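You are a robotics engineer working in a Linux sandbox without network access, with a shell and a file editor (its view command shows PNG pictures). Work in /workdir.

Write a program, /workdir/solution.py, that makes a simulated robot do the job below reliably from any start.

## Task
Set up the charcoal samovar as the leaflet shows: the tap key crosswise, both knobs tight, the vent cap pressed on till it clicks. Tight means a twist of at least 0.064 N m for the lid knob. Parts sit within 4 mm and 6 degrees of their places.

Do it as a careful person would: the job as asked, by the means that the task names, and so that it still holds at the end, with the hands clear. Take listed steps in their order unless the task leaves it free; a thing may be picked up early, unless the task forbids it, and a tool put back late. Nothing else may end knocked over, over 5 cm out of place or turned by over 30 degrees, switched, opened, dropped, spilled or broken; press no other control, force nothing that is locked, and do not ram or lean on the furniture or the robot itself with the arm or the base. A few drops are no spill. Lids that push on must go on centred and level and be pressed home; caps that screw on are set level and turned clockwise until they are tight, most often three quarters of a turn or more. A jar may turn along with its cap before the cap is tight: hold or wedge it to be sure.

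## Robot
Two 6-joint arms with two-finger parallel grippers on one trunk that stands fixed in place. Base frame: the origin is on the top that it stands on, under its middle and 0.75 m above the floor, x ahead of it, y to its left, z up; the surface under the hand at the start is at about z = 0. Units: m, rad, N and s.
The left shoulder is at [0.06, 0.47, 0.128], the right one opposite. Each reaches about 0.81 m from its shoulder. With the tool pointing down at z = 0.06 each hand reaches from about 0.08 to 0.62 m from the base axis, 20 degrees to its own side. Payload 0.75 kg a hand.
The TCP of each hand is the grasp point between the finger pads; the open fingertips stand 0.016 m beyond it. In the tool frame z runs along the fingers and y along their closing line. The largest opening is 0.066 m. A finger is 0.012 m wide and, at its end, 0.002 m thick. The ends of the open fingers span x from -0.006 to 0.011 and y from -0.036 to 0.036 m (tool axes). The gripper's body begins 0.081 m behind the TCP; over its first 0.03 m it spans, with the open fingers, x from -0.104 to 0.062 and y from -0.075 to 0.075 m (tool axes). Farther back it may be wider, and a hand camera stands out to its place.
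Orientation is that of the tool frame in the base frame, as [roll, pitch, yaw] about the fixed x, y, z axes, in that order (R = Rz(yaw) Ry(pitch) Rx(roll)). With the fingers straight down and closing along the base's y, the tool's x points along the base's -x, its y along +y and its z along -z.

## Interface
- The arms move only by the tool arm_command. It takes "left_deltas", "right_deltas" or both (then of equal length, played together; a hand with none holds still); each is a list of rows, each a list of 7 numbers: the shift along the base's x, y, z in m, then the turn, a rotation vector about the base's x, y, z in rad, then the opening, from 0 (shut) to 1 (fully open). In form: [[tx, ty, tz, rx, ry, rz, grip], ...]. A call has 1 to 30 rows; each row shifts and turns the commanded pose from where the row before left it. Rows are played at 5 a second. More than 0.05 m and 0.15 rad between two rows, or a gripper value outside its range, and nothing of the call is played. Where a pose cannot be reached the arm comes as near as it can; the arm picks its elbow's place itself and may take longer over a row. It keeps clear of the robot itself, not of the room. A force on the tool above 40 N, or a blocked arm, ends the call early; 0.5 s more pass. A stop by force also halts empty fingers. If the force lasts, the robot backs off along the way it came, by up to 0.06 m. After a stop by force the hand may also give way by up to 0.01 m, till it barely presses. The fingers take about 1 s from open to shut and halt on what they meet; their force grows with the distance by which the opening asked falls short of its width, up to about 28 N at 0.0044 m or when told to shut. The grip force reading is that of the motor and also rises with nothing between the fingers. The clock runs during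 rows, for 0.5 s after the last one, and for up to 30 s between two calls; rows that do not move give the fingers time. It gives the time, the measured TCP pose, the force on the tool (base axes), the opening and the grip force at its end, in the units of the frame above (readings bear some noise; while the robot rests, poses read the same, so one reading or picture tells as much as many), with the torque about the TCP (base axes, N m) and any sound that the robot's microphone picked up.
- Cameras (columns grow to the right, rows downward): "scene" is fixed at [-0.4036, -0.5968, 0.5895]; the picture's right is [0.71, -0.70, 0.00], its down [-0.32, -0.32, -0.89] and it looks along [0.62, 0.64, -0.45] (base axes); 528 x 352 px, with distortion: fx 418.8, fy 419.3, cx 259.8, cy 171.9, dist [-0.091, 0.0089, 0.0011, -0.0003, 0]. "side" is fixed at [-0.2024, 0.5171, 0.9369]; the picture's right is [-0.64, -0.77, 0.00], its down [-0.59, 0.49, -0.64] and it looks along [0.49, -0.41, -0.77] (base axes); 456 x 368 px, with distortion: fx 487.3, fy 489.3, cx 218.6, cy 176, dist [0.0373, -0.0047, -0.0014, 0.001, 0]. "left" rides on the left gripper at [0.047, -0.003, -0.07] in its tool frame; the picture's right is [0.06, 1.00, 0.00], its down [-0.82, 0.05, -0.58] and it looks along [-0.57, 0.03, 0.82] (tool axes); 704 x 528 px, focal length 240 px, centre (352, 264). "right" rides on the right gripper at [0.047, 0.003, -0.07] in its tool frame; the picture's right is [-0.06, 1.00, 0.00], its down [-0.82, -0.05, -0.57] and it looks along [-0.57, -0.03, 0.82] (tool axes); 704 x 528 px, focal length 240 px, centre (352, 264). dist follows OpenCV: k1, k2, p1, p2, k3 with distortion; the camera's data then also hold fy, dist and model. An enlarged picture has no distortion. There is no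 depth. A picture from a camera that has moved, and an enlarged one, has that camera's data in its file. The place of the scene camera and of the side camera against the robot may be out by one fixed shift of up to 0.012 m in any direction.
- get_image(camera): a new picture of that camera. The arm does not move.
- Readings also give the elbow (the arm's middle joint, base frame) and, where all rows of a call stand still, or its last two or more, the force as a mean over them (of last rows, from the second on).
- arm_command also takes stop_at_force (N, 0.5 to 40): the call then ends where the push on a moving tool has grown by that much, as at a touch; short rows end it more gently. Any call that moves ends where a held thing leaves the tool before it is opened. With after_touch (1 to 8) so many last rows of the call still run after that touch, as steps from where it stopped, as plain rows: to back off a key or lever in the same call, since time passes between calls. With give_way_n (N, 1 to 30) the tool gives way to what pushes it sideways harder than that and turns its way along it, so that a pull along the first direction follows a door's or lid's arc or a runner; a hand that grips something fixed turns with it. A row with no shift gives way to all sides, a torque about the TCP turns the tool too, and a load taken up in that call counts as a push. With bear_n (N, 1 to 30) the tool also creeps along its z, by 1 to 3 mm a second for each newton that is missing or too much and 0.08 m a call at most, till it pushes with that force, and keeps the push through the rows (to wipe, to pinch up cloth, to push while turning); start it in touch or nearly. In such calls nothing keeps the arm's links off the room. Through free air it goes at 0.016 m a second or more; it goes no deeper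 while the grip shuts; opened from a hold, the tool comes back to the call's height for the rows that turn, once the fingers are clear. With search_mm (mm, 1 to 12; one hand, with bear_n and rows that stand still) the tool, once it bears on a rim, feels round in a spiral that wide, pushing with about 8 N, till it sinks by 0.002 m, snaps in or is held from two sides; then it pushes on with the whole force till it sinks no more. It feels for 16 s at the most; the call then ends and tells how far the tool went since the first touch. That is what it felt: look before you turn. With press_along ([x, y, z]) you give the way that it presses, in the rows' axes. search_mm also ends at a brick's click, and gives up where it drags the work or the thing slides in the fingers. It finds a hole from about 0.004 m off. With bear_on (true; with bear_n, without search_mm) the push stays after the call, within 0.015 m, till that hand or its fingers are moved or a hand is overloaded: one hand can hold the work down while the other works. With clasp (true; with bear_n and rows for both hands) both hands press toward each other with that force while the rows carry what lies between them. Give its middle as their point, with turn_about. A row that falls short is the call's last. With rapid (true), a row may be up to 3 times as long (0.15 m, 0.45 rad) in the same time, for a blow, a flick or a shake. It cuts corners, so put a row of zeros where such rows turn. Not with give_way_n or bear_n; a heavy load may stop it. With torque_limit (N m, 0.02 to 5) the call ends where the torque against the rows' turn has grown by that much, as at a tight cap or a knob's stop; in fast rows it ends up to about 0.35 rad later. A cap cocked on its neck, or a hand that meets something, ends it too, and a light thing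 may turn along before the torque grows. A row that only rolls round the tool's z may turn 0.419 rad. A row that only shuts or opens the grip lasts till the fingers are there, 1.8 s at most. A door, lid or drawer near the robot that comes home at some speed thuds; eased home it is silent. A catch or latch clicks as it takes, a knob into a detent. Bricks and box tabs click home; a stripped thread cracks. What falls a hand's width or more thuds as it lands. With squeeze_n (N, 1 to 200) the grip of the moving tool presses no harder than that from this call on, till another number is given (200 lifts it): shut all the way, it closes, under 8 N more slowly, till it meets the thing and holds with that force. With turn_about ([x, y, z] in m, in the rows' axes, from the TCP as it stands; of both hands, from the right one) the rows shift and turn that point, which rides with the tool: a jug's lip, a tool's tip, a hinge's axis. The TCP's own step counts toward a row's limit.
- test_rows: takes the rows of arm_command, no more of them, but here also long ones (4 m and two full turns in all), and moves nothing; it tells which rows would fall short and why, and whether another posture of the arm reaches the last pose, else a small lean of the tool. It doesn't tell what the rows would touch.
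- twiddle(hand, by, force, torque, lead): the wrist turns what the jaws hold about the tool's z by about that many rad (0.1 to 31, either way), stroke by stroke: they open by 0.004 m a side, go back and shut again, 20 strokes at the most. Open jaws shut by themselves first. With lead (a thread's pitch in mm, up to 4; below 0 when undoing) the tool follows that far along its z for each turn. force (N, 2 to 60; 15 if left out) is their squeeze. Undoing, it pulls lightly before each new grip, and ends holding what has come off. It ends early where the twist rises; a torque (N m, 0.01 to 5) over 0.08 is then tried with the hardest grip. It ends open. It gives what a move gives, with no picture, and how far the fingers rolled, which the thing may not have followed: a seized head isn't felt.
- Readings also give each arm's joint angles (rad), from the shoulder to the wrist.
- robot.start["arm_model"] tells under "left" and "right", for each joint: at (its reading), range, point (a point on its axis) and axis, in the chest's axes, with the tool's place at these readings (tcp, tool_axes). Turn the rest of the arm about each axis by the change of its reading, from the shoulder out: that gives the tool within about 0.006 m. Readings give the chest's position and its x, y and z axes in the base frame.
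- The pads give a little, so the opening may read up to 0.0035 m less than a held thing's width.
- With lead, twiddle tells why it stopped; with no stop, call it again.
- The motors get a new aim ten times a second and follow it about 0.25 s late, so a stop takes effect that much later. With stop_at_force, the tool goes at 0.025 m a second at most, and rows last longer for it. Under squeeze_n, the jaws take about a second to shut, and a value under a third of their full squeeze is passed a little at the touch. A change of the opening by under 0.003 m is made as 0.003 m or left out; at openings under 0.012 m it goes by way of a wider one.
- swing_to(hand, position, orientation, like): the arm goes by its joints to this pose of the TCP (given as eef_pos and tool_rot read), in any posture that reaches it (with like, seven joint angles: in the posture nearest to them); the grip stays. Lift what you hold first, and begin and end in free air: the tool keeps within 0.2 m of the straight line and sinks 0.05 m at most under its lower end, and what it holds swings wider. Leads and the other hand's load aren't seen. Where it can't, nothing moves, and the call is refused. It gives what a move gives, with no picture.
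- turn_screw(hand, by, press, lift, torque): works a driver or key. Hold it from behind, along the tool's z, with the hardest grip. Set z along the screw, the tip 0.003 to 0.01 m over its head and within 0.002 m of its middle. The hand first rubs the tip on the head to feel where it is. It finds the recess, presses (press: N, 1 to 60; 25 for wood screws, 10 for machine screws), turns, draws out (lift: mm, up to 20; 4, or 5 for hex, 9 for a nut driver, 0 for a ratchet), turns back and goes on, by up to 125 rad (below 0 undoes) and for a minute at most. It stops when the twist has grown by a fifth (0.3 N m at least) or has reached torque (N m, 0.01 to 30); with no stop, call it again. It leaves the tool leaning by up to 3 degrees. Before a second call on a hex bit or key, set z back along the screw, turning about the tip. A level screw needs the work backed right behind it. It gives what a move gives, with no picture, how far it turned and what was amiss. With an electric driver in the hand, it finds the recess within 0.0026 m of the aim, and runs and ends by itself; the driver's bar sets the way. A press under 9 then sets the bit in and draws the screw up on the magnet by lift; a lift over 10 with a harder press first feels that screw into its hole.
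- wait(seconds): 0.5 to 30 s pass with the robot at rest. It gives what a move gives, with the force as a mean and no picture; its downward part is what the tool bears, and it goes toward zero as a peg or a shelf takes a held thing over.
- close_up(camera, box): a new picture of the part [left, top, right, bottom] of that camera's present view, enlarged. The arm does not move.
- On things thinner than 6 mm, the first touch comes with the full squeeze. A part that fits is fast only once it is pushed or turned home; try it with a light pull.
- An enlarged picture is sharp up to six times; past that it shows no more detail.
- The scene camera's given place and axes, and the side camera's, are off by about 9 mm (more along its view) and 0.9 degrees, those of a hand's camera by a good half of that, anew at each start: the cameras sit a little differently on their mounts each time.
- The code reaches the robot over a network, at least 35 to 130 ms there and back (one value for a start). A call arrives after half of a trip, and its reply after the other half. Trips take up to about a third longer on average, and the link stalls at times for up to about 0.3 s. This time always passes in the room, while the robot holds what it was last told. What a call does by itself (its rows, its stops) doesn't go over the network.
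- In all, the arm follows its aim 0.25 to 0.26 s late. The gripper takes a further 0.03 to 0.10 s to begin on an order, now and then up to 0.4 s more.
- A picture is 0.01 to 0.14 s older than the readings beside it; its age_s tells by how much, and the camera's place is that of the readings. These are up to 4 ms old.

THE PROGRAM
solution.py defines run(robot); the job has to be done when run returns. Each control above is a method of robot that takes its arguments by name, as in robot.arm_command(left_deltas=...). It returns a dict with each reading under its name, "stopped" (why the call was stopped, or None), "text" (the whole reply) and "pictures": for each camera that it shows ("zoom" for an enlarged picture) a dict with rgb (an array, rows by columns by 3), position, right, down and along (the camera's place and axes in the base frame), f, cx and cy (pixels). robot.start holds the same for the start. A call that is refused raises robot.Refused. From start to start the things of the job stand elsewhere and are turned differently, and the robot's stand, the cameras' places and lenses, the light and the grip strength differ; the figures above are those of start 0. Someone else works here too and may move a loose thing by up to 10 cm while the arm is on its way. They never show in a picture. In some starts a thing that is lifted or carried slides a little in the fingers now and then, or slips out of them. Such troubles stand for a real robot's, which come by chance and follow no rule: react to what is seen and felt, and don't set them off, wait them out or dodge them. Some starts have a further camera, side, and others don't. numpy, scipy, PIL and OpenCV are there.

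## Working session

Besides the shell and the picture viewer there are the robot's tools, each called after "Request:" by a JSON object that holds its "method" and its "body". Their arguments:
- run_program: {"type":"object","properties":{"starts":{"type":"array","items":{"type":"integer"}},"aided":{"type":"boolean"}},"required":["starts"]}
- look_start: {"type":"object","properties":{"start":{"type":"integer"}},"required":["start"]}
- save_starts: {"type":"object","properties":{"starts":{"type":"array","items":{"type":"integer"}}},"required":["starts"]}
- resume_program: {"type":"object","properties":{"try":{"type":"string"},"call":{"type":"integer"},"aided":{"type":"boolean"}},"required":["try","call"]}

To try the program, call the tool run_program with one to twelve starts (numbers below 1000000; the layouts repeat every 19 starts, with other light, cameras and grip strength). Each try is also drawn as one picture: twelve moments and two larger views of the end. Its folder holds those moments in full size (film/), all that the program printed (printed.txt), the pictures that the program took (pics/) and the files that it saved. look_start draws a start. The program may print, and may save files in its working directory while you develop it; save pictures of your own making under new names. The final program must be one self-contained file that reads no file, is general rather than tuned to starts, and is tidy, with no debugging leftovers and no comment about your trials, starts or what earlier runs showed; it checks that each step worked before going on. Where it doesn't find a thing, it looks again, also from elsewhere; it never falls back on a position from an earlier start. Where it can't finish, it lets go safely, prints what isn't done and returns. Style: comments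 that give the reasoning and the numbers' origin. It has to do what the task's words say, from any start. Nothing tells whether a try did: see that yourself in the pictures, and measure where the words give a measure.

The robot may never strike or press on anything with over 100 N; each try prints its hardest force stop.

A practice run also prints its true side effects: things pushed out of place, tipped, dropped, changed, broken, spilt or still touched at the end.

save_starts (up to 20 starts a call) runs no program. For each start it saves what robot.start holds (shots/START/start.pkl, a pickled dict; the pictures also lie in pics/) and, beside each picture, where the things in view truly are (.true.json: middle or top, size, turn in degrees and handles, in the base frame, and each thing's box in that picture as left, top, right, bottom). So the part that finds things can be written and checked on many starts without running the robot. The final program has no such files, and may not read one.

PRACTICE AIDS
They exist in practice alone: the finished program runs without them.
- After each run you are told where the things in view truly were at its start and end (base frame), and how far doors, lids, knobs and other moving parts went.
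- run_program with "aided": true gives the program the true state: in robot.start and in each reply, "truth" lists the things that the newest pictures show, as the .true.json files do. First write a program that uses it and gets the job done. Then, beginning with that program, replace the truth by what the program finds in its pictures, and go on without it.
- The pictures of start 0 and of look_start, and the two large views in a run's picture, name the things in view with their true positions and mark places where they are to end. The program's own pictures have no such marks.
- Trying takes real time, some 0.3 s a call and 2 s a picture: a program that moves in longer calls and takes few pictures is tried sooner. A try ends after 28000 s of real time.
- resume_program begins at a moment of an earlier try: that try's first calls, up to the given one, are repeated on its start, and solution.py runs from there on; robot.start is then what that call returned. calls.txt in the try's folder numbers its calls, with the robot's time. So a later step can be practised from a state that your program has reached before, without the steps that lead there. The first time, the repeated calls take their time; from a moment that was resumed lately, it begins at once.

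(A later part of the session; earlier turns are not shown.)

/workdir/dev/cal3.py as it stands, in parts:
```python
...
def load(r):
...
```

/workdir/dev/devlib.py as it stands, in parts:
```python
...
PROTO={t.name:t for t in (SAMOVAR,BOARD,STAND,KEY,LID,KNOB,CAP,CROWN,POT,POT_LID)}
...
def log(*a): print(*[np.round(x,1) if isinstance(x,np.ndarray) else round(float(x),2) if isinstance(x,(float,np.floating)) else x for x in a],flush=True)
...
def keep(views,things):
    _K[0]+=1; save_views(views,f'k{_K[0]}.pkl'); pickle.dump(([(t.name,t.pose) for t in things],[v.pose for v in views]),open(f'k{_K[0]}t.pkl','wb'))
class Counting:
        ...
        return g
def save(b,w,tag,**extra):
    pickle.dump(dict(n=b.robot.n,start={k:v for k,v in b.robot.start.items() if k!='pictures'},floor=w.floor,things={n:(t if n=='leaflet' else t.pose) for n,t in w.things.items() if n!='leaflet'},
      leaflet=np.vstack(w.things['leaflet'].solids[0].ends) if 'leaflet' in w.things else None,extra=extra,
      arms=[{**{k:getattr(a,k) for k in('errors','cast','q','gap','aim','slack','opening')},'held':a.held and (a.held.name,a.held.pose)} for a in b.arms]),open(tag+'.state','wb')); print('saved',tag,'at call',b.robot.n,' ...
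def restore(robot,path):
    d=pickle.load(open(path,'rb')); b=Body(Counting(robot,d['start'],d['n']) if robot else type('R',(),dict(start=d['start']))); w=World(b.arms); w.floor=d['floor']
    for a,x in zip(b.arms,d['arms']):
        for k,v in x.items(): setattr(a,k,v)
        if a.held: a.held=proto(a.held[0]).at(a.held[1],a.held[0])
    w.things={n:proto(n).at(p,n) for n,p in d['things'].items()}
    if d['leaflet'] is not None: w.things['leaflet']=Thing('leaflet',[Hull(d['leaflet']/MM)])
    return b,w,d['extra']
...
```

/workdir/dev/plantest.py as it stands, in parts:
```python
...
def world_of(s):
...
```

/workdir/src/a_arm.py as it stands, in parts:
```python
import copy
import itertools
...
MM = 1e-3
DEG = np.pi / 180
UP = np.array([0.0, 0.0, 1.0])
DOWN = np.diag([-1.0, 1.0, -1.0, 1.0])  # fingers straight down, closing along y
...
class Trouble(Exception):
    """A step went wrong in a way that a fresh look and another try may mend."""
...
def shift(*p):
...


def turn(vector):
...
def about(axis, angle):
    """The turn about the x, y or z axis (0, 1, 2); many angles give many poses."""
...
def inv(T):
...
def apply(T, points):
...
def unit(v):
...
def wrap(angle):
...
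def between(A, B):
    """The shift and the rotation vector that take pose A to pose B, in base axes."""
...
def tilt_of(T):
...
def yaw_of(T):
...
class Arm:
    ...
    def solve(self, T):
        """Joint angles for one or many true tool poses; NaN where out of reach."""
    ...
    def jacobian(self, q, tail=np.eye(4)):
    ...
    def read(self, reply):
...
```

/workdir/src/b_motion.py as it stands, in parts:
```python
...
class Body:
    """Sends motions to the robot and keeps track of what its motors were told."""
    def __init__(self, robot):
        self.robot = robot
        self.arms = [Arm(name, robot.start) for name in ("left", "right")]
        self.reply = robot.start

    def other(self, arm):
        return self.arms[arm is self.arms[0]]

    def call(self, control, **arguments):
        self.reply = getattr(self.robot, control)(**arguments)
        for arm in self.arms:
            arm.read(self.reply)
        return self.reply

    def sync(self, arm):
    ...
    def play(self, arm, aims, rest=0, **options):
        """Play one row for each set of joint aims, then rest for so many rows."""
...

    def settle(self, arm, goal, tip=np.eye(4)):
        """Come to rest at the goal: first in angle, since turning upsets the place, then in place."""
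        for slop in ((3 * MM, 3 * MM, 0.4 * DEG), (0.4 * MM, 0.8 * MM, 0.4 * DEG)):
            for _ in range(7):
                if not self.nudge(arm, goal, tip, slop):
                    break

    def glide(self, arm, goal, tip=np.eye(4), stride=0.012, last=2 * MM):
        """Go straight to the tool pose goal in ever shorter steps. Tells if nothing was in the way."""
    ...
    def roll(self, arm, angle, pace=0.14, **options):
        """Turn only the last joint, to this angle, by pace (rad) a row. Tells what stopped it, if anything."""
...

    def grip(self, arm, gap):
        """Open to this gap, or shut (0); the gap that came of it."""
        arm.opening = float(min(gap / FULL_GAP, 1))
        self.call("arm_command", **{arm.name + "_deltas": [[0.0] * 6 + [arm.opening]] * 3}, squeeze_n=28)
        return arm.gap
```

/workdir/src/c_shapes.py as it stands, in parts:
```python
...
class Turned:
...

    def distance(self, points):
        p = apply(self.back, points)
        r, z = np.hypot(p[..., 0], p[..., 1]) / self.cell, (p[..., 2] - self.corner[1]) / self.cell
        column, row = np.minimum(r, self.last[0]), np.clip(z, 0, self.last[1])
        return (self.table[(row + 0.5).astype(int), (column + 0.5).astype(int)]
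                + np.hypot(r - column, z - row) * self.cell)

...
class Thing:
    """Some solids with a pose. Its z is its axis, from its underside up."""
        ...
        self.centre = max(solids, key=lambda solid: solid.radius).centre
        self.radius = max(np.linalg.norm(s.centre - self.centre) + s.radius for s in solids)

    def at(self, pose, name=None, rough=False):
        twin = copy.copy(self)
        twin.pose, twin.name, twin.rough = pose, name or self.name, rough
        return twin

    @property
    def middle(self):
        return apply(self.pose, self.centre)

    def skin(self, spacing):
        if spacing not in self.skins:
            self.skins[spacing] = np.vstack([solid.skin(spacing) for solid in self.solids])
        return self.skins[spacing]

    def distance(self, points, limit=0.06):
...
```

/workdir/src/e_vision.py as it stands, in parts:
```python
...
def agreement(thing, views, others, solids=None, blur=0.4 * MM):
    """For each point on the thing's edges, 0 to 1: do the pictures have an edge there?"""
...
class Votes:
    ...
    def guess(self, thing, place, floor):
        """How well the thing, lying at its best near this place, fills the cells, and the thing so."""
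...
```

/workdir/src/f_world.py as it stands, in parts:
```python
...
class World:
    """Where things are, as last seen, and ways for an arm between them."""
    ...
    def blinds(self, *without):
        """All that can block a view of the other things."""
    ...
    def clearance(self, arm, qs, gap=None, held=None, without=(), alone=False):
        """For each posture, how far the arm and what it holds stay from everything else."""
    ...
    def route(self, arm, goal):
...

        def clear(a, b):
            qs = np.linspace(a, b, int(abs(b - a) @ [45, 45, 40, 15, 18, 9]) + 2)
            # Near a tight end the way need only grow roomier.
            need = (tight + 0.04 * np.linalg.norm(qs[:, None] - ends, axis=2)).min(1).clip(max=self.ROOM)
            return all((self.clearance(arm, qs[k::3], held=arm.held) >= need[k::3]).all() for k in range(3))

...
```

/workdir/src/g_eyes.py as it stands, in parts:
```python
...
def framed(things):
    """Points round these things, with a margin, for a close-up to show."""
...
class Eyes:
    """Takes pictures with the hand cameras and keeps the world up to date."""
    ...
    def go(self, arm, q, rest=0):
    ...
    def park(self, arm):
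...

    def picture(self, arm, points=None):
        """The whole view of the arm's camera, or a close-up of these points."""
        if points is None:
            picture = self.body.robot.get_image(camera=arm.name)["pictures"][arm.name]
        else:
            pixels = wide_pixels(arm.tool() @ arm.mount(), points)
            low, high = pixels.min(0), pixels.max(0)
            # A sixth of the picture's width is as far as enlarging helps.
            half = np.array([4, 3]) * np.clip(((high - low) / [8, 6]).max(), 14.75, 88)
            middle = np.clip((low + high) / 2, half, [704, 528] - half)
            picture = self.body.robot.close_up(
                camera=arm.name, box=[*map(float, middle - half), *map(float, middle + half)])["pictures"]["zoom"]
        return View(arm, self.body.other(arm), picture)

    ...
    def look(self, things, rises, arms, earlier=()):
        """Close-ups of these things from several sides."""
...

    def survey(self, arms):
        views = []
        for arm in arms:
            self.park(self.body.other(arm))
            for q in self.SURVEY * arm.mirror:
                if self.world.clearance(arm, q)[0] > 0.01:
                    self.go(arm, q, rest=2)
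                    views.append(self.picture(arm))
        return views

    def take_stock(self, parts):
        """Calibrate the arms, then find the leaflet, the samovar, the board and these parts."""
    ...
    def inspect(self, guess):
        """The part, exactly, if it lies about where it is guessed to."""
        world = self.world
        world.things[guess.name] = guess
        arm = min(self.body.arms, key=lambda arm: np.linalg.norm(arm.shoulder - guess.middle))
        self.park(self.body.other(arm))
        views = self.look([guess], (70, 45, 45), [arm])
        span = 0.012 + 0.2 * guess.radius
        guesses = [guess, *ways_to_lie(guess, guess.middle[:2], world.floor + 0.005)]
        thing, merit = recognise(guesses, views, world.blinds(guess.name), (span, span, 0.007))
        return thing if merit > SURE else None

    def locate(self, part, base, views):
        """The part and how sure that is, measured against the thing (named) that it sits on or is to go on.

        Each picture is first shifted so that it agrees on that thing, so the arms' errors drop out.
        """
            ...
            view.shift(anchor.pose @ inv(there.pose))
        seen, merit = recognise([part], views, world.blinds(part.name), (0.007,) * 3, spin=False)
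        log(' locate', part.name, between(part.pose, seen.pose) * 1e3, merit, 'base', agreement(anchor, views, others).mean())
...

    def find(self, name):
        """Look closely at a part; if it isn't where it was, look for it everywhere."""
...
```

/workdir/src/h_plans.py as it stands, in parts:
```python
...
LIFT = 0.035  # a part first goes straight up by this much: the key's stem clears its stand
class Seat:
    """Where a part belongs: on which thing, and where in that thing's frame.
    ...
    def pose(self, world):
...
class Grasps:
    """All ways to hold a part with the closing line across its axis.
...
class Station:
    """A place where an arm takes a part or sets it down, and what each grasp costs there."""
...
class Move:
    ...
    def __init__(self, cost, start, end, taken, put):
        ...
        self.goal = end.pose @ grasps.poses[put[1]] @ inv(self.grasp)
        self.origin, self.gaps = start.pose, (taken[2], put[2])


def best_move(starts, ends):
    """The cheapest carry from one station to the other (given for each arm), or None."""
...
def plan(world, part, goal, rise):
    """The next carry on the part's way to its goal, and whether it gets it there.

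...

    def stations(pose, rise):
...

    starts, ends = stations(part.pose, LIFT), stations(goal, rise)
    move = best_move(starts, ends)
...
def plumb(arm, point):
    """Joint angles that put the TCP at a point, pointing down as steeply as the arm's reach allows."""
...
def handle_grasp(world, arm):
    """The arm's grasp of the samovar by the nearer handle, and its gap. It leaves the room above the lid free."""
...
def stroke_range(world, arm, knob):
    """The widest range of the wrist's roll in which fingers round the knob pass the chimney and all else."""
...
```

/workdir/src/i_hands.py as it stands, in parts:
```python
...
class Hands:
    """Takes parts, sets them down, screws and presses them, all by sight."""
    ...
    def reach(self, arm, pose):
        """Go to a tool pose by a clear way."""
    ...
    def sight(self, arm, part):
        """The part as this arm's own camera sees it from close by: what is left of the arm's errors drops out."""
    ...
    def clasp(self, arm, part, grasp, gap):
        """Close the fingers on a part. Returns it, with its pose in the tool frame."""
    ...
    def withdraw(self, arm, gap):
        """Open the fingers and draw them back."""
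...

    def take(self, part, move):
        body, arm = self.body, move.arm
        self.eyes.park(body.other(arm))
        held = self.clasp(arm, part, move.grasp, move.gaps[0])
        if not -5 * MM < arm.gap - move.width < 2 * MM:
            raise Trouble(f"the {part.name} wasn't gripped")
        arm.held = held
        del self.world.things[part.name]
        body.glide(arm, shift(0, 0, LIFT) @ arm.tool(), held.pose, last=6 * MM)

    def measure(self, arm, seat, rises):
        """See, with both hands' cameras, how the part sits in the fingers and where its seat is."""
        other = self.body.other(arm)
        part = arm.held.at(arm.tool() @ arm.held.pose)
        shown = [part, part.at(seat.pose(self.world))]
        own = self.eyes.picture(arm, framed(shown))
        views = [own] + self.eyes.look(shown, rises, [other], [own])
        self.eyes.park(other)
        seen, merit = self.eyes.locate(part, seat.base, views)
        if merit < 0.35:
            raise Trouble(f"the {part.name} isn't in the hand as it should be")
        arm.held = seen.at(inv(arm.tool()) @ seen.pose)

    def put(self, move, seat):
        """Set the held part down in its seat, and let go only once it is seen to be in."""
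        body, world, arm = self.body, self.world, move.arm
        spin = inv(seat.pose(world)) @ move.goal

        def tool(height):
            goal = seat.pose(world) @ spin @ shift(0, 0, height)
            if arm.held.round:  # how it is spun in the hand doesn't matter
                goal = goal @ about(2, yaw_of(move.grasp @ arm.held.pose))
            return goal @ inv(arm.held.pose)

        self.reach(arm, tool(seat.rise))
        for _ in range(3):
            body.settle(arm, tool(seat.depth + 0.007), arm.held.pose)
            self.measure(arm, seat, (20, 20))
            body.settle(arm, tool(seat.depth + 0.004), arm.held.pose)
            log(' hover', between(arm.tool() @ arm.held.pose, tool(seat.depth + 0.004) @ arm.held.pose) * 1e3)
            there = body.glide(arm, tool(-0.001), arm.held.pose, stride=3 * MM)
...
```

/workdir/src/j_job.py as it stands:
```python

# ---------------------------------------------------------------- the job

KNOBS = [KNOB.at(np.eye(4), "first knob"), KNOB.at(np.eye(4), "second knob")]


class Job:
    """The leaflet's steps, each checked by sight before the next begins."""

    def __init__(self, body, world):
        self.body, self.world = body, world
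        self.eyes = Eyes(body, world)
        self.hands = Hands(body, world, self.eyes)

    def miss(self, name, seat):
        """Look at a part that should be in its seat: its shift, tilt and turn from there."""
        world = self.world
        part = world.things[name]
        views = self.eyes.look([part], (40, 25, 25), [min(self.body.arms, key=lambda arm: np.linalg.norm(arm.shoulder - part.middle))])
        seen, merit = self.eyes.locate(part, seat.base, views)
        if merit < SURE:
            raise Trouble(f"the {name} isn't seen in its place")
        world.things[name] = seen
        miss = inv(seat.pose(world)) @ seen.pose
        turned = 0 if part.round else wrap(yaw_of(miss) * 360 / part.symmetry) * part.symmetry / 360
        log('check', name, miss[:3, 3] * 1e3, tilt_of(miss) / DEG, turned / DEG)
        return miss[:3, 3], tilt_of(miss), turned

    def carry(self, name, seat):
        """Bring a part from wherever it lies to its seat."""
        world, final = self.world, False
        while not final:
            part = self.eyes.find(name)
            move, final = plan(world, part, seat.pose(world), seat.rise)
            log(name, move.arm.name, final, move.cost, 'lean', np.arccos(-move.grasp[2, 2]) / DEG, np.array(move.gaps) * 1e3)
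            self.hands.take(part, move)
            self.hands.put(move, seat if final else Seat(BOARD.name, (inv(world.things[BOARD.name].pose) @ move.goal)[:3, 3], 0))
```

```bash
cd /workdir; cat > /tmp/t.py <<'E'
import sys; sys.path.insert(0,'/workdir/dev')
from plantest import *
np.set_printoptions(precision=1)
seen=set()
for s in range(19):
    w,S=world_of(s); key=tuple(S[:2,3].round(3))
    if key in seen: continue
    seen.add(key); L=S@shift(0,0,.179); print(s,key,[a.shoulder.round(3).tolist() for a in w.arms][:1],end=' ')
    for arm,side in zip(w.arms,(1,-1)):
        p=apply(L,[0,side*STUD,.0145+.030]); toward=unit((arm.shoulder-p)*[1,1,0]); out=[]
        for bend in (.3,.45,.6):
            for lean in np.arange(0,25,.5):
                q=arm.solve(shift(p)@turn(lean*DEG*np.cross(UP,toward))@about(2,np.arctan2(-toward[1],-toward[0]))@DOWN)
                if q[2]-arm.crank>bend: break
            out.append(lean)
        print(arm.name,out,'j1 %.2f'%q[0],end=' ')
    print()
print(arm.crank,arm.upper,arm.fore,arm.hand)
E
OMP_NUM_THREADS=1 python3 /tmp/t.py
```

```text
0 (np.float64(0.31), np.float64(-0.025)) [[0.06, 0.47, 0.128]] left [np.float64(0.0), np.float64(0.5), np.float64(4.0)] j1 -1.05 right [np.float64(0.0), np.float64(0.0), np.float64(0.0)] j1 1.00 
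1 (np.float64(0.26), np.float64(0.025)) [[0.06, 0.47, 0.128]] left [np.float64(0.0), np.float64(0.0), np.float64(0.0)] j1 -1.10 right [np.float64(0.0), np.float64(0.0), np.float64(0.0)] j1 1.14 
2 (np.float64(0.31), np.float64(0.075)) [[0.06, 0.47, 0.128]] left [np.float64(0.0), np.float64(0.0), np.float64(0.0)] j1 -0.94 right [np.float64(9.5), np.float64(12.5), np.float64(16.0)] j1 1.10 
4 (np.float64(0.36), np.float64(-0.025)) [[0.06, 0.47, 0.128]] left [np.float64(5.0), np.float64(7.5), np.float64(11.0)] j1 -0.97 right [np.float64(0.0), np.float64(0.0), np.float64(0.0)] j1 0.92 
6 (np.float64(0.31), np.float64(0.025)) [[0.06, 0.47, 0.128]] left [np.float64(0.0), np.float64(0.0), np.float64(0.0)] j1 -1.00 right [np.float64(0.0), np.float64(0.0), np.float64(4.0)] j1 1.05 
10 (np.float64(0.36), np.float64(0.075)) [[0.06, 0.47, 0.128]] left [np.float64(0.0), np.float64(0.0), np.float64(0.0)] j1 -0.85 right [np.float64(16.0), np.float64(18.5), np.float64(22.0)] j1 1.02 
11 (np.float64(0.36), np.float64(0.025)) [[0.06, 0.47, 0.128]] left [np.float64(0.0), np.float64(0.0), np.float64(0.0)] j1 -0.92 right [np.float64(5.0), np.float64(7.5), np.float64(11.5)] j1 0.97 
0.19594524228610682 0.30588438992534417 0.30002188253525774 0.1998126372379885
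```

```bash
cd /workdir; cp -r src /tmp/src_bak; python3 - <<'E'
def sub(path,old,new,count=1):
    s=open(path).read(); assert old in s,(path,old); open(path,'w').write(s.replace(old,new,count))
# motion
sub('src/b_motion.py','''        self.reply = robot.start

''','''        self.reply = robot.start
        self.clicked = False

''')
sub('src/b_motion.py','''            arm.read(self.reply)
        return''','''            arm.read(self.reply)
        self.clicked |= any(sound in self.reply["text"].partition("heard:")[2] for sound in ("snap", "click"))
        return''')
sub('src/b_motion.py','''    def settle(self, arm, goal, tip=np.eye(4)):''','''    def settle(self, arm, goal, tip=np.eye(4), within=0.4 * MM):''')
sub('src/b_motion.py','''(0.4 * MM, 0.8 * MM, 0.4 * DEG)):''','''(within, 2 * within, 0.4 * DEG)):''')
sub('src/b_motion.py','''    def grip(self''','''    def bear(self, arm, force):
        """Push down by this much more (N): the joints are springs, so each aim moves by its share of the load."""
        slack = arm.slack
        stopped = self.play(arm, [arm.aim - force * arm.jacobian(arm.q)[2] / arm.STIFFNESS], rest=2)
        if stopped:
            raise Trouble(f"the {arm.name} arm was stopped: {stopped}")
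        arm.slack = slack

    def grip(self''')
# shapes
sub('src/c_shapes.py','''    def distance(self, points):
        p = apply(self.back, points)''','''    def placed(self, T):
        twin = copy.copy(self)
        twin.at, twin.back, twin.centre = T @ self.at, inv(T @ self.at), apply(T, self.centre)
        return twin

    def distance(self, points):
        p = apply(self.back, points)''')
sub('src/c_shapes.py','''    @property
    def middle''','''    def joined(self, part, offset):
        """The thing with a part made fast on it at this offset."""
        solids = self.solids + [solid.placed(shift(offset)) for solid in part.solids]
        return Thing(self.name, solids, self.colour, self.tilts / DEG, self.grips, self.symmetry).at(self.pose)

    @property
    def middle''')
# world
sub('src/f_world.py','''            return all((self.clearance(arm, qs[k::3]''','''            if arm.held and arm.held.name == POT.name and (arm.tool(qs) @ arm.held.pose)[:, 2, 2].min() < upright:
                return False
            return all((self.clearance(arm, qs[k::3]''')
sub('src/f_world.py','''
        def clear(a, b):''','''        upright = np.cos(30 * DEG)  # the teapot isn't tipped further than this

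        def clear(a, b):''')
# eyes
sub('src/g_eyes.py','''    def picture(self''','''    def nearer(self, point):
        return min(self.body.arms, key=lambda arm: np.linalg.norm(arm.shoulder - point))

    def picture(self''')
sub('src/g_eyes.py','''        arm = min(self.body.arms, key=lambda arm: np.linalg.norm(arm.shoulder - guess.middle))
        self.park(self.body.other(arm))
        views = self.look([guess], (70, 45, 45), [arm])
''','''        views = self.look_round(guess, (70, 45, 45))
''')
sub('src/g_eyes.py','''    def survey(self''','''    def look_round(self, thing, rises):
        """Close-ups of a thing by the nearer hand, with the other out of the way."""
        arm = self.nearer(thing.middle)
        self.park(self.body.other(arm))
        return self.look([thing], rises, [arm])

    def survey(self''')
sub('src/g_eyes.py','''    def find(self''','''    def review(self):
        """Look at the samovar again in case it was pushed. What sits on it has gone with it."""
        world = self.world
        old = world.things[SAMOVAR.name]
        views = self.look_round(old, (35, 35, 35))
        new = fit(old, views, world.blinds(old.name), (12, 8, 5, 3, 2, 1.2))
        log('review', between(old.pose, new.pose) * 1e3, agreement(new, views, world.blinds(old.name)).mean())
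        for thing in list(world.things.values()):
            if thing is old or (thing.grips and thing.middle[2] > world.floor + 0.1):
                world.things[thing.name] = thing.at(new.pose @ inv(old.pose) @ thing.pose)

    def find(self''')
sub('src/g_eyes.py','(0.007,) * 3, spin=False','(0.009, 0.009, 0.007), spin=False')
# plans
sub('src/h_plans.py','''    starts, ends = stations(part.pose, LIFT), stations(goal, rise)''','''    starts, ends = stations(part.pose, max(LIFT, rise)), stations(goal, rise)''')
sub('src/h_plans.py','''        self.origin, self.gaps = start.pose, (taken[2], put[2])''','''        self.origin, self.lift, self.gaps = start.pose, start.rise, (taken[2], put[2])''')
s=open('src/i_hands.py').read()
head=s[:s.index("    def take(self")]
new='''    def take(self, part, move):
        arm = move.arm
        self.eyes.park(self.body.other(arm))
        held = self.clasp(arm, part, move.grasp, move.gaps[0])
        if not -5 * MM < arm.gap - move.width < 2 * MM:
            raise Trouble(f"the {part.name} wasn't gripped")
        arm.held = held
        del self.world.things[part.name]

    def measure(self, arm, seat, rises):
        """See, with both hands' cameras, how the part sits in the fingers and where its seat is."""
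        other = self.body.other(arm)
        part = arm.held.at(arm.tool() @ arm.held.pose)
        shown = [part, part.at(seat.pose(self.world))]
        own = self.eyes.picture(arm, framed(shown))
        views = [own] + self.eyes.look(shown, rises, [other], [own])
        self.eyes.park(other)
        seen, merit = self.eyes.locate(part, seat.base, views)
        if merit < 0.35:
            raise Trouble(f"the {part.name} isn't in the hand as it should be")
        arm.held = seen.at(inv(arm.tool()) @ seen.pose)

    def put(self, move, seat):
        """Set the held part down in its seat, and let go only once it is seen to be in."""
        body, world, arm = self.body, self.world, move.arm
        spin = inv(seat.pose(world)) @ move.goal

        def tool(height):
            goal = shift(0, 0, height) @ seat.pose(world) @ spin
            if arm.held.round:  # how it is spun in the hand doesn't matter
                goal = goal @ about(2, yaw_of(move.grasp @ arm.held.pose))
            return goal @ inv(arm.held.pose)

        self.reach(arm, tool(seat.rise))
        for _ in range(3):
            body.settle(arm, tool(seat.depth + 0.007), arm.held.pose)
            self.measure(arm, seat, (20, 20))
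            body.settle(arm, tool(seat.depth + 0.004), arm.held.pose)
            log(' hover', between(arm.tool() @ arm.held.pose, tool(seat.depth + 0.004) @ arm.held.pose) * 1e3)
            try:
                there = body.glide(arm, tool(-0.001), arm.held.pose, stride=3 * MM)
                log(' down', there, between(arm.tool() @ arm.held.pose, tool(0) @ arm.held.pose) * 1e3)
                self.measure(arm, seat, (20,))
                miss = between(seat.pose(world), arm.tool() @ arm.held.pose)
                log(' miss', miss * 1e3)
                if miss[2] < np.clip(0.4 * seat.depth, 2 * MM, 4 * MM) and np.hypot(*miss[:2]) < 3.5 * MM:
                    return self.withdraw(arm, move.gaps[1])
            finally:
                if self.holds(move):
                    height = tool(seat.depth + 0.007)[2, 3] - arm.tool()[2, 3]
                    body.glide(arm, shift(0, 0, height) @ arm.tool(), arm.held.pose, last=4 * MM)
        raise Trouble(f"the {arm.held.name} doesn't go in")

    @staticmethod
    def holds(move):
        return move.arm.held and move.arm.gap > 0.3 * move.width

    def put_back(self, move):
        """After a mishap: set the part down where it came from, or note that it is lost."""
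        arm = move.arm
        if self.holds(move):
            self.reach(arm, shift(0, 0, move.lift) @ move.origin @ move.grasp)
            self.body.glide(arm, move.origin @ move.grasp, arm.held.pose, stride=6 * MM)
        elif arm.held:  # it will have fallen about straight down
            fall = apply(arm.tool(), arm.held.middle)[2] - self.world.floor - arm.held.centre[2] - 0.008
            self.world.things[arm.held.name] = arm.held.at(shift(0, 0, -fall) @ arm.tool() @ arm.held.pose, rough=True)
            arm.held = None
        if arm.held or self.world.clearance(arm, arm.q)[0] < 0.01:
            self.withdraw(arm, move.gaps[0])

    def carry(self, part, move, seat):
        arm = move.arm
        try:
            self.take(part, move)
            self.body.glide(arm, shift(0, 0, move.lift) @ arm.tool(), arm.held.pose, last=6 * MM)
            self.put(move, seat)
        except Trouble:
            self.put_back(move)
            raise

    def swivel(self, part, angle):
        """Turn a part about its axis where it stands."""
        grasps = Grasps(part)
        move = best_move(*[[Station(self.world, arm, grasps, part.pose @ about(2, a), 0) for arm in self.body.arms]
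                           for a in (0, angle)])
        if not move:
            raise Trouble(f"no grasp turns the {part.name}")
        arm = move.arm
        log('swivel', arm.name, move.cost, 'lean', np.arccos(-move.grasp[2, 2]) / DEG, np.array(move.gaps) * 1e3)
        try:
            self.take(part, move)
            self.body.glide(arm, arm.tool() @ arm.held.pose @ about(2, angle) @ inv(arm.held.pose), arm.held.pose)
        finally:
            self.withdraw(arm, move.gaps[0])

    @contextlib.contextmanager
    def steadied(self, part):
        """While one hand holds the samovar's handle, the other, nearer to the part, may work on it.

        The samovar is light and tall: 1.5 N sideways at its lid tip it over.
        """
        body, worker = self.body, self.eyes.nearer(part.middle)
        holder = body.other(worker)
        self.eyes.park(worker)
        grasp, gap = handle_grasp(self.world, holder)
        try:
            self.clasp(holder, self.world.things[SAMOVAR.name], grasp, gap)
            if not 0.011 < holder.gap < 0.019:
                raise Trouble("the samovar's handle wasn't gripped")
            yield worker
        finally:
            if np.linalg.norm(worker.tool()[:3, 3] - part.middle) < 0.045:
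                if worker.gap > 0.004:
                    body.grip(worker, 0.036)
                q = np.r_[plumb(worker, worker.tool()[:3, 3] + 0.028 * UP)[:5], worker.q[5]]
                body.glide(worker, worker.tool(q), last=5 * MM)
            if self.world.clearance(holder, holder.q, alone=True)[0] < 0.015:
                self.withdraw(holder, gap)

    def hover(self, arm, part, height, roll):
        """Point the open hand down at a part on the lid from above. Returns the joint angles that
        put the TCP at this height over its underside."""
        def posture(part, height):
            return np.r_[plumb(arm, apply(part.pose, [0, 0, height]))[:5], roll]

        self.body.grip(arm, 0.04)
        self.eyes.go(arm, posture(part, height + 0.025), rest=2)
        self.body.settle(arm, arm.tool(posture(part, height + 0.025)))
        return posture(self.sight(arm, part), height)

    def screw(self, knob):
        """Turn a knob that stands on its stud till it is tight."""
        body = self.body

        def stroke(first, last, pace, twist):
            body.grip(arm, 0.031)
            body.roll(arm, first)
            body.settle(arm, arm.tool(np.r_[q[:5], first]), within=1 * MM)
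            if not 0.02 < body.grip(arm, 0) < 0.027:
                raise Trouble(f"the {knob.name} isn't between the fingers")
            at = between(arm.tool(q), arm.tool())[:3] * 1e3
            body.bear(arm, 10)  # more than the shoulder's friction hides, so that the lid isn't lifted
            stopped = body.roll(arm, last, pace, torque_limit=twist)
            log('  stroke', body.robot.n, arm.q[5] - first, body.reply[arm.name + '_ft_torque'][2], bool(stopped), at, between(arm.tool(q), arm.tool())[:3] * 1e3, tilt_of(arm.tool() @ DOWN) / DEG, arm.gap * 1e3)
            if not stopped:
                body.bear(arm, -10)
            return stopped

        with self.steadied(knob) as arm:
            low, high = stroke_range(self.world, arm, knob)
            middle = (low + high) / 2
            q = self.hover(arm, knob, 0.031, middle)
            body.glide(arm, arm.tool(q))
            # The knob runs freely for four turns. Its twist rises over the last half radian, to 0.1 N m,
            # and then it stops dead; the pads slip at 0.2 N m, before the thread comes to harm.
            turned = 0
            while not (stroke(low, high, 0.1, 0.05) and stroke(middle - 0.3, middle + 0.3, 0.025, 0.12)):
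                turned += high - low
                if turned > 45:
                    raise Trouble(f"the {knob.name} doesn't get tight")

    def press(self, cap):
        """Press the cap, which stands on the vent, with the shut fingertips till it clicks."""
        body = self.body
        with self.steadied(cap) as arm:
            q = self.hover(arm, cap, 0.022 + 0.016, plumb(arm, cap.middle)[5])
            touch = arm.tool(q) @ shift(-2.5 * MM, 0, 0)
            body.grip(arm, 0)
            body.glide(arm, touch @ shift(0, 0, -3 * MM))
            body.settle(arm, touch @ shift(0, 0, -3 * MM))
            body.glide(arm, touch)
            force = 0
            # Fingers that sink further than the cap can have slid off it.
            while not body.clicked and force < 30 and touch[2, 3] - arm.tool()[2, 3] < 0.008:
                body.bear(arm, 3)
                force += 3
                log('  press', force, between(touch, arm.tool())[:3] * 1e3, np.array(body.reply[arm.name + '_mean force']))
            body.bear(arm, -force)
        if not body.clicked:
            raise Trouble("the vent cap doesn't click")
'''
open('src/i_hands.py','w').write(head+new)
sub('src/a_arm.py','import copy','import contextlib\nimport copy')
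open('src/j_job.py','w').write('''

# ---------------------------------------------------------------- the job

KNOBS = [KNOB.at(np.eye(4), "first knob"), KNOB.at(np.eye(4), "second knob")]
LID_TOP = 0.011

# Where each part rests when it is merely set down. A knob then stands 3.5 mm over the lid.
SEATS = {
    KEY.name: Seat(SAMOVAR.name, (-SOCKET, 0, 0.094), 0.023),
    LID.name: Seat(SAMOVAR.name, (0, 0, 0.179), 0.047),
    KNOBS[0].name: Seat(LID.name, (0, -STUD, LID_TOP + 0.0035), 0.007),
    KNOBS[1].name: Seat(LID.name, (0, STUD, LID_TOP + 0.0035), 0.007),
    CAP.name: Seat(LID.name, (-VENT, 0, LID_TOP + 0.0015), 0.0075),
    CROWN.name: Seat(SAMOVAR.name, (0, 0, 0.2077), 0.026),
    POT.name: Seat(CROWN.name, (0, 0, 0.032), 0.007),
    POT_LID.name: Seat(POT.name, (0, 0, 0.0683), 0.0067)}


class Job:
    """The leaflet's steps, each checked by sight before the next begins."""

    # Well within the 4 mm and 6 degrees that are asked for, and well over what the pictures can be off.
    SHIFT, ANGLE = 2.8 * MM, 3.5 * DEG

    def __init__(self, body, world):
        self.body, self.world = body, world
        self.eyes = Eyes(body, world)
        self.hands = Hands(body, world, self.eyes)
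        lid = LID.name
        self.steps = [
            ("find the parts", self.begin, None),
            ("put the tap key in crosswise", self.install, KEY.name),
            ("put the ring lid on", self.install, lid),
            *[(f"screw the {knob.name} tight", self.tighten, knob.name) for knob in KNOBS],
            ("set the ring lid straight", self.install, lid),  # it turns a little with the knobs
            ("press the vent cap on", self.click, CAP.name),
            *[(f"put the {part.name} on", self.install, part.name) for part in (CROWN, POT, POT_LID)],
            *[(f"check the {part.name}", self.install, part.name) for part in (KEY, LID, CROWN, POT)]]

    def begin(self, _):
        self.eyes.take_stock([LID, CROWN, POT, POT_LID, KEY, *KNOBS, CAP])
        things = self.world.things
        for knob, found in zip(KNOBS, sorted([things[knob.name] for knob in KNOBS], key=lambda knob: knob.middle[1])):
            things[knob.name] = knob.at(found.pose)  # each goes on the stud at its own side

    def miss(self, name):
        """The pose of a part as seen from its seat; None if it isn't thereabouts."""
        world, seat = self.world, SEATS[name]
        part = world.things[name]
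        if part.rough or np.linalg.norm(part.pose[:3, 3] - seat.pose(world)[:3, 3]) > 0.03:
            return None
        seen, merit = self.eyes.locate(part, seat.base, self.eyes.look_round(part, (40, 25, 25)))
        if merit < SURE:
            raise Trouble(f"the {name} isn't seen in its place")
        world.things[name] = seen
        if seat.base == LID.name:
            # A stud under a part is hidden, but the part shows how far the lid has turned:
            # it can't stand upright within 10 mm of the stud unless it is on it.
            lid = world.things[LID.name]
            place = apply(inv(lid.pose), seen.pose[:3, 3])
            angle = wrap(np.arctan2(place[1], place[0]) - np.arctan2(seat.offset[1], seat.offset[0]))
            if abs(angle) * STUD < 0.0095 and tilt_of(seen.pose) < self.ANGLE:
                log(' lid turned', angle / DEG)
                world.things[LID.name] = lid.at(lid.pose @ about(2, angle))
        miss = inv(seat.pose(world)) @ seen.pose
        log('check', name, miss[:3, 3] * 1e3, tilt_of(miss) / DEG, 0 if part.round else yaw_of(miss) / DEG)
        return miss

    def install(self, name):
        """Get a part into its seat, by way of the board if it needs another grasp."""
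        world, seat = self.world, SEATS[name]
        for _ in range(5):
            miss = self.miss(name)
            if miss is None or max(np.hypot(*miss[:2, 3]), miss[2, 3]) > self.SHIFT or tilt_of(miss) > self.ANGLE:
                part = self.eyes.find(name) if miss is None else world.things[name]
                move, final = plan(world, part, seat.pose(world), seat.rise)
                log(name, move.arm.name, final, move.cost, 'lean', np.arccos(-move.grasp[2, 2]) / DEG, np.array(move.gaps) * 1e3)
                rest = Seat(BOARD.name, (inv(world.things[BOARD.name].pose) @ move.goal)[:3, 3], 0)
                self.hands.carry(part, move, seat if final else rest)
                continue
            part = world.things[name]
            turned = 0 if part.round else wrap(yaw_of(miss) * 360 / part.symmetry) * part.symmetry / 360
            if abs(turned) < self.ANGLE:
                return
            self.hands.swivel(part, -turned)
        raise Trouble(f"the {name} doesn't stay in its place")

    def fasten(self, name, height):
        """From now on the part is one with the lid."""
        things = self.world.things
        things[LID.name] = things[LID.name].joined(things.pop(name), (*SEATS[name].offset[:2], height))

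    def tighten(self, name):
        self.install(name)
        self.hands.screw(self.world.things[name])
        miss = self.miss(name)
        if miss is None or miss[2, 3] > -0.002:
            raise Trouble(f"the {name} has stopped short of the lid")
        self.fasten(name, LID_TOP)

    def click(self, name):
        self.body.clicked = False
        self.install(name)
        if not self.body.clicked:
            self.hands.press(self.world.things[name])
        self.fasten(name, LID_TOP + 0.001)

    def attempt(self, step, name):
        """Do a step; after a mishap, look at things afresh and begin it again. Tells if it got done."""
        for tries in range(6):
            try:
                if tries and SAMOVAR.name in self.world.things:
                    self.eyes.review()
                step(name)
                return True
            except (Trouble, self.body.robot.Refused) as trouble:
                print("Mishap:", trouble)
        return False

    def work(self, first=0):
        for k, (what, step, name) in list(enumerate(self.steps))[first:]:
            if not self.attempt(step, name):
                print("Not done:", "; ".join(what for what, _, _ in self.steps[k:]))
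                break
            print("Done:", what)
            save(self.body, self.world, f's{k + 1}')
        for arm in self.body.arms:
            with contextlib.suppress(Trouble):
                self.eyes.park(arm)


def run(robot):
    body = Body(Counting(robot))
    Job(body, World(body.arms)).work()
''')
s=open('dev/devlib.py').read()
s=s.replace("things={n:(t if n=='leaflet' else t.pose) for n,t in w.things.items() if n!='leaflet'},","things={n:t.pose for n,t in w.things.items() if n!='leaflet'},joined=joined(w.things.get('ring lid')),")
s=s.replace("def save(b,w,tag","def joined(l): return [('knob' if s.radius>.016 else 'vent cap',s.at[:3,3]) for s in l.solids[4:]] if l else []\ndef save(b,w,tag")
s=s.replace("    if d['leaflet'] is not None:","    for n,o in d.get('joined',[]): w.things['ring lid']=w.things['ring lid'].joined(PROTO[n],o)\n    if d['leaflet'] is not None:")
s=s.replace("pickle.dump(([(t.name,t.pose) for t in things],[v.pose for v in views])","pickle.dump(([(t.name,t.pose) for t in things],[v.pose for v in views])")
open('dev/devlib.py','w').write(s)
E
python3 -c "
import sys; sys.path.insert(0,'dev')
from devlib import *
print(KNOB.radius,CAP.radius)
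b,w,_=restore(None,'runs/026_start0/knob2set.state'); print(list(w.things))"
cat > solution.py <<'E'
import sys; sys.path.insert(0,'/workdir/dev')
from devlib import *
def run(robot):
    b,w,_=restore(robot,'/workdir/runs/026_start0/knob2set.state'); j=Job(b,w)
    l=w.things['ring lid']; j.fasten('first knob',.011)
    j.work(4)
E
```

```text
0.017933279120116323 0.013870922824383385
['samovar', 'board', 'key stand', 'crown', 'teapot', 'teapot lid', 'vent cap', 'tap key', 'ring lid', 'first knob', 'second knob', 'leaflet']
```

Request:
{"method": "resume_program", "body": {"try": "026_start0", "call": 695}}

```text
start 0: the program ran to its end; ended at 2682 s after 690 calls; force stops 0; side effects: none; picture: runs/033_start0/film.png
truly, at the start (base frame, m): tap key middle [0.225, 0.125, 0.039], turned -117.0 degrees; ring lid middle [0.335, 0.197, 0.023], turned -90.0 degrees; samovar crown middle [0.198, 0.25, 0.028], turned -17.0 degrees; small teapot middle [0.359, -0.255, 0.046], turned 51.0 degrees; small teapot lid middle [0.169, -0.298, 0.024], turned -36.0 degrees; lid knob middle [0.223, -0.223, 0.021], turned -19.0 degrees; lid knob middle [0.145, -0.211, 0.021], turned 110.0 degrees; steam vent cap middle [0.118, 0.107, 0.01], turned -134.0 degrees; charcoal samovar middle [0.269, -0.025, 0.125], turned -90.0 degrees; tea board middle [0.275, -0.025, 0.017], turned -90.0 degrees; charcoal samovar leaflet middle [0.539, 0.28, 0.133], turned -91.0 degrees
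truly, at the end (base frame, m): tap key middle [0.191, -0.027, 0.131], turned -91.0 degrees; ring lid middle [0.31, -0.026, 0.202], turned -89.0 degrees; samovar crown middle [0.311, -0.025, 0.236], turned 73.0 degrees; small teapot middle [0.312, -0.024, 0.286], turned -92.0 degrees; small teapot lid middle [0.312, -0.024, 0.332], turned -129.0 degrees; lid knob middle [0.309, 0.028, 0.214], turned 100.0 degrees; lid knob middle [0.312, -0.08, 0.214], turned -88.0 degrees; steam vent cap middle [0.258, -0.027, 0.209], turned 175.0 degrees; charcoal samovar leaflet middle [0.539, 0.28, 0.133], turned -91.0 degrees; scrap tray middle [0.035, 0.645, 0.014], turned -90.0 degrees
ase 0.64
 hover [-0.7  1.3 -2.9 -5.6 -5.4  6.2]
 down False [  0.   -0.1  -0.5 -23.5 -20.5   9. ]
 locate crown [ -0.8   1.1   0.8 -14.    4.    0.3] 0.73 base 0.68
 miss [  -1.1    1.     0.4   31.5   49.8 1577. ]
 locate crown [  0.1  -0.6  -0.3   5.8 -27.3   0.1] 0.73 base 0.79
check crown [-0.3  0.5  0.6] 1.12 0
Done: put the crown on
saved s8 at call 1188 t 2282.4
teapot right True 3.43 lean 30.0 [66. 66.]
 sight teapot [ 0.1 -0.3  1.3 -4.   1.5  1.1] 0.69
 at [-0.5  0.1 -0.1  0.6  3.1 -1.1]
 gap 53.2
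 locate teapot [ 1.1  0.4  1.8  6.  -7.5 -6.8] 0.54 base 0.73
 hover [ -0.   -0.4  -1.8 -16.4  12.9  -3.1]
 down True [ 0.4 -0.3 -0.2 -3.7  6.8 -4.1]
 locate teapot [-0.7 -0.5  1.4  7.6 -8.2  1.4] 0.63 base 0.67
 miss [ -0.9   0.6   1.5  11.3 -15.    5.5]
 locate teapot [-0.7 -1.4 -0.9  5.4 10.7 -1.6] 0.59 base 0.69
check teapot [-1.4 -0.8 -0.2] 0.99 0.21
Done: put the teapot on
saved s9 at call 1260 t 2418.3
teapot lid right True 2.7 lean 30.0 [48. 48.]
 sight teapot lid [ 0.2 -0.2 -0.9  0.4  4.1  0. ] 0.95
 at [-0.2 -0.1  0.9  0.8 -2.3  3.2]
 gap 16.3
 locate teapot lid [  0.2  -0.3   2.7   1.7 -11.6   0.4] 0.62 base 0.75
 hover [  0.2  -0.3   1.    1.3 -13.6  -6.1]
 down True [  0.1   0.8   1.7  19.6 -25.6  -7.8]
 locate teapot lid [ -0.9  -0.8   4.8 -70.7 -21.8   2.3] 0.61 base 0.72
 miss [   -1.     -2.2     2.5   -74.9  -100.8 -1556.9]
 locate teapot lid [  1.7   1.1  -2.6 105.4  -4.9   0.1] 0.67 base 0.67
check teapot lid [ 0.4 -0.3 -0.4] 0.86 0
Done: put the teapot lid on
saved s10 at call 1323 t 2535.1
 locate tap key [  1.5  -1.4   2.3 -27.3  -9.1  -9. ] 0.7 base 0.51
check tap key [-0.   0.1 -2.7] 0.75 178.49
Done: check the tap key
saved s11 at call 1329 t 2549.9
 locate ring lid [-0.2  0.6 -0.4 -2.2 -3.   9.6] 0.61 base 0.54
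check ring lid [-1.9 -1.1 -0.9] 0.29 0.97
Done: check the ring lid
saved s12 at call 1335 t 2571.4
 locate crown [ -4.8   2.6   4.7 -76.  -36.3   0.6] 0.64 base 0.12
check crown [-6.8  1.9  4.5] 4.75 0
Mishap: no grasp takes the crown to its place
review [0. 0. 0. 0. 0. 0.] 0.0
 locate crown [0. 0. 0. 0. 0. 0.] 0.0 base 0.0
Mishap: the crown isn't seen in its place
review [0. 0. 0. 0. 0. 0.] 0.0
 locate crown [0. 0. 0. 0. 0. 0.] 0.0 base 0.0
Mishap: the crown isn't seen in its place
review [0. 0. 0. 0. 0. 0.] 0.0
 locate crown [0. 0. 0. 0. 0. 0.] 0.0 base 0.0
Mishap: the crown isn't seen in its place
Mishap: the right arm has no clear way
Mishap: the right arm has no clear way
Not done: check the crown; check the teapot
```

```bash
cd /workdir; head -n 62 runs/033_start0/printed.txt | cut -c1-200; tail -n 52 runs/033_start0/calls.txt | tr '\n' ';'; ls runs/033_start0/*.pkl | wc -l
```

```text
 locate second knob [-0.2 -0.5 -0.  -3.6 -3.8  0. ] 0.8 base 0.85
 lid turned -0.36
check second knob [-0.  -0.1 -0.2] 0.38 0
 sight samovar [ 0.4  0.4 -0.1  6.4 -2.2 -3.7] 0.45
 at [-0.2 -0.2  0.5  2.1 -5.4  6.5]
 gap 15.6
 sight second knob [ 0.3  0.3 -0.9 -0.1  0.7 -0. ] 0.69
  stroke 749 1.59 0.03 False [-2.3  2.1  1.4] [-2.2  2.8 -1.5] 0.14 23.6
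  stroke 757 1.59 0.01 False [-0.8 -0.1 -2. ] [-4.9  0.2 -2.3] 0.56 23.6
  stroke 767 1.59 0.03 False [-2.   2.6 -2.6] [-1.9  2.8 -3.1] 0.21 23.6
  stroke 777 1.59 0.01 False [-1.1  1.7 -0.5] [-2.3  1.4 -1.8] 0.36 23.2
  stroke 786 1.59 0.05 False [-0.3  1.2 -2.8] [-0.8  1.7 -4. ] 0.23 23.6
  stroke 799 1.59 0.03 False [-0.6  1.9 -3.9] [-1.2  2.8 -4.2] 0.29 23.6
  stroke 810 1.58 0.05 False [-0.2  1.3  1.3] [-3.1  1.5 -1.6] 0.85 23.2
  stroke 818 1.59 0.04 False [ 0.4  1.1 -3.3] [-2.5  1.5 -3.8] 0.02 23.6
  stroke 827 1.59 0.05 False [-0.5  0.4 -0.6] [-2.4  0.5 -1.3] 0.29 23.2
  stroke 835 1.59 0.11 False [ 0.1 -0.3  1.6] [-1.9 -0.1  1.2] 0.32 23.2
  stroke 848 1.59 0.04 False [ 0.1 -0.3  1.7] [-0.6 -0.3  1.3] 0.7 23.2
  stroke 860 1.59 0.05 False [-0.1  0.5  3.5] [-0.5  0.2  0.7] 1.3 23.2
  stroke 868 1.58 0.03 False [ 0.6 -0.8  1.3] [-0.7 -0.   0.7] 1.63 23.2
  stroke 880 1.58 0.08 False [-0.3  0.2  4.7] [-0.8  1.2  1.7] 0.76 23.2
  stroke 890 1.59 0.03 False [0.7 0.5 2.9] [-1.3  1.2 -0.6] 0.5 23.2
  stroke 907 1.59 0.02 False [0.1 0.7 0.1] [-0.9  1.7  0.1] 1.07 23.2
  stroke 922 0.49 -0.11 True [ 1.   1.5 -3. ] [ 0.6  1.4 -3.6] 1.2 23.6
  stroke 931 0.32 -0.12 True [-0.5  1.3 -1.5] [-0.8  1.8 -1.8] 0.5 23.2
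 locate second knob [-0.3  2.9 -3.1  3.3 -7.3  0. ] 0.79 base 0.82
 lid turned -0.18
check second knob [-0.  -0.1 -3.4] 0.66 0
Done: screw the second knob tight
saved s5 at call 948 t 1821.8
 locate ring lid [-0.1 -0.1 -0.2  1.6 -1.   2. ] 0.67 base 0.56
check ring lid [-0.3  1.3  0.6] 0.13 -4.92
swivel right 3.23 lean 5.0 [66. 66.]
 sight ring lid [-0.3  0.1 -0.  -3.8 -4.  -2.4] 0.6
 at [ 0.6  0.3  0.6 -5.   2.6  2.6]
 gap 54.0
 locate ring lid [ 1.2  0.1  0.3  2.1 -0.7  8. ] 0.62 base 0.53
check ring lid [-1.3 -0.   0.5] 0.57 -0.4
Done: set the ring lid straight
saved s6 at call 994 t 1922.3
vent cap right True 6.04 lean 75.0 [32.9 46.9]
 sight vent cap [ 0.4 -0.3  0.  -0.  -1.1 -2.8] 0.85
 at [ 0.5  0.3 -0.2 -3.5 -3.8  0.2]
 gap 16.0
 locate vent cap [ 0.6  0.2 -0.6  3.3 -0.8 -0. ] 0.82 base 0.77
 hover [ -0.7   0.1   0.   -4.4 -11.2  -3.6]
 down True [  0.5   1.2  -0.1 -13.7 -21.2 -19.9]
 locate vent cap [ 0.1 -0.6  1.1 -1.4  8.8  0.2] 0.87 base 0.79
 miss [  -0.7   -0.4    1.1    4.2   37.1 -504.6]
 locate vent cap [ -0.2  -0.6  -1.  -15.8 -32.4  -0.2] 0.87 base 0.83
 lid turned -0.16
check vent cap [-1.  -0.  -0.2] 0.24 0
 sight samovar [  0.5  -2.4  -0.8 -15.   -1.1  -2.6] 0.54
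 at [-0.1  0.5  0.3  0.9 -1.7 -3.9]
 gap 15.6
 sight vent cap [-0.   0.6 -0.2 -1.7  0.  -0. ] 0.76
  press 3 [-0.4 -0.8  1.4] [-1.5 -3.4 -4.2]
  press 6 [-0.3 -0.5  1.3] [2.6 5.4 3.2]
  press 9 [ 0.2 -0.9 -0.7] [ 5.9 12.7 10.9]
  press 12 [ 0.2 -1.  -0.8] [ 4.6  9.2 11.7]
   # 1099 arm_command heard: snap
  press 15 [ 0.4 -1.1 -1.9] [ 5.5 11.9 13.7]
1334 2571.4 s arm_command;1335 2571.5 s close_up;1336 2575.3 s arm_command;1337 2575.4 s close_up;1338 2583.0 s arm_command;1339 2583.8 s arm_command;1340 2583.8 s close_up;1341 2588.3 s arm_command;1342 2589.1 s arm_command;1343 2589.2 s close_up;1344 2599.7 s arm_command;1345 2599.8 s close_up;1346 2603.0 s arm_command;1347 2603.0 s close_up;1348 2605.8 s arm_command;1349 2605.9 s close_up;1350 2607.6 s arm_command;1351 2610.2 s arm_command;1352 2610.3 s close_up;1353 2615.5 s arm_command;1354 2615.6 s close_up;1355 2619.1 s arm_command;1356 2619.2 s close_up;1357 2623.7 s arm_command;1358 2623.8 s close_up;1359 2627.7 s arm_command;1360 2627.8 s close_up;1361 2631.8 s arm_command;1362 2631.9 s close_up;1363 2636.2 s arm_command;1364 2636.3 s close_up;1365 2640.7 s arm_command;1366 2643.3 s arm_command;1367 2643.4 s close_up;1368 2645.5 s arm_command;1369 2645.5 s close_up;1370 2650.8 s arm_command;1371 2650.9 s close_up;1372 2655.5 s arm_command;1373 2655.5 s close_up;1374 2660.3 s arm_command;1375 2660.4 s close_up;1376 2664.3 s arm_command;1377 2664.4 s close_up;1378 2668.2 s arm_command;1379 2668.3 s close_up;1380 2671.8 s arm_command;1381 2671.9 s close_up;1382 2676.1 s arm_command;1383 2676.2 s close_up;1384 2681.5 s arm_command;1385 2681.6 s close_up;44
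```

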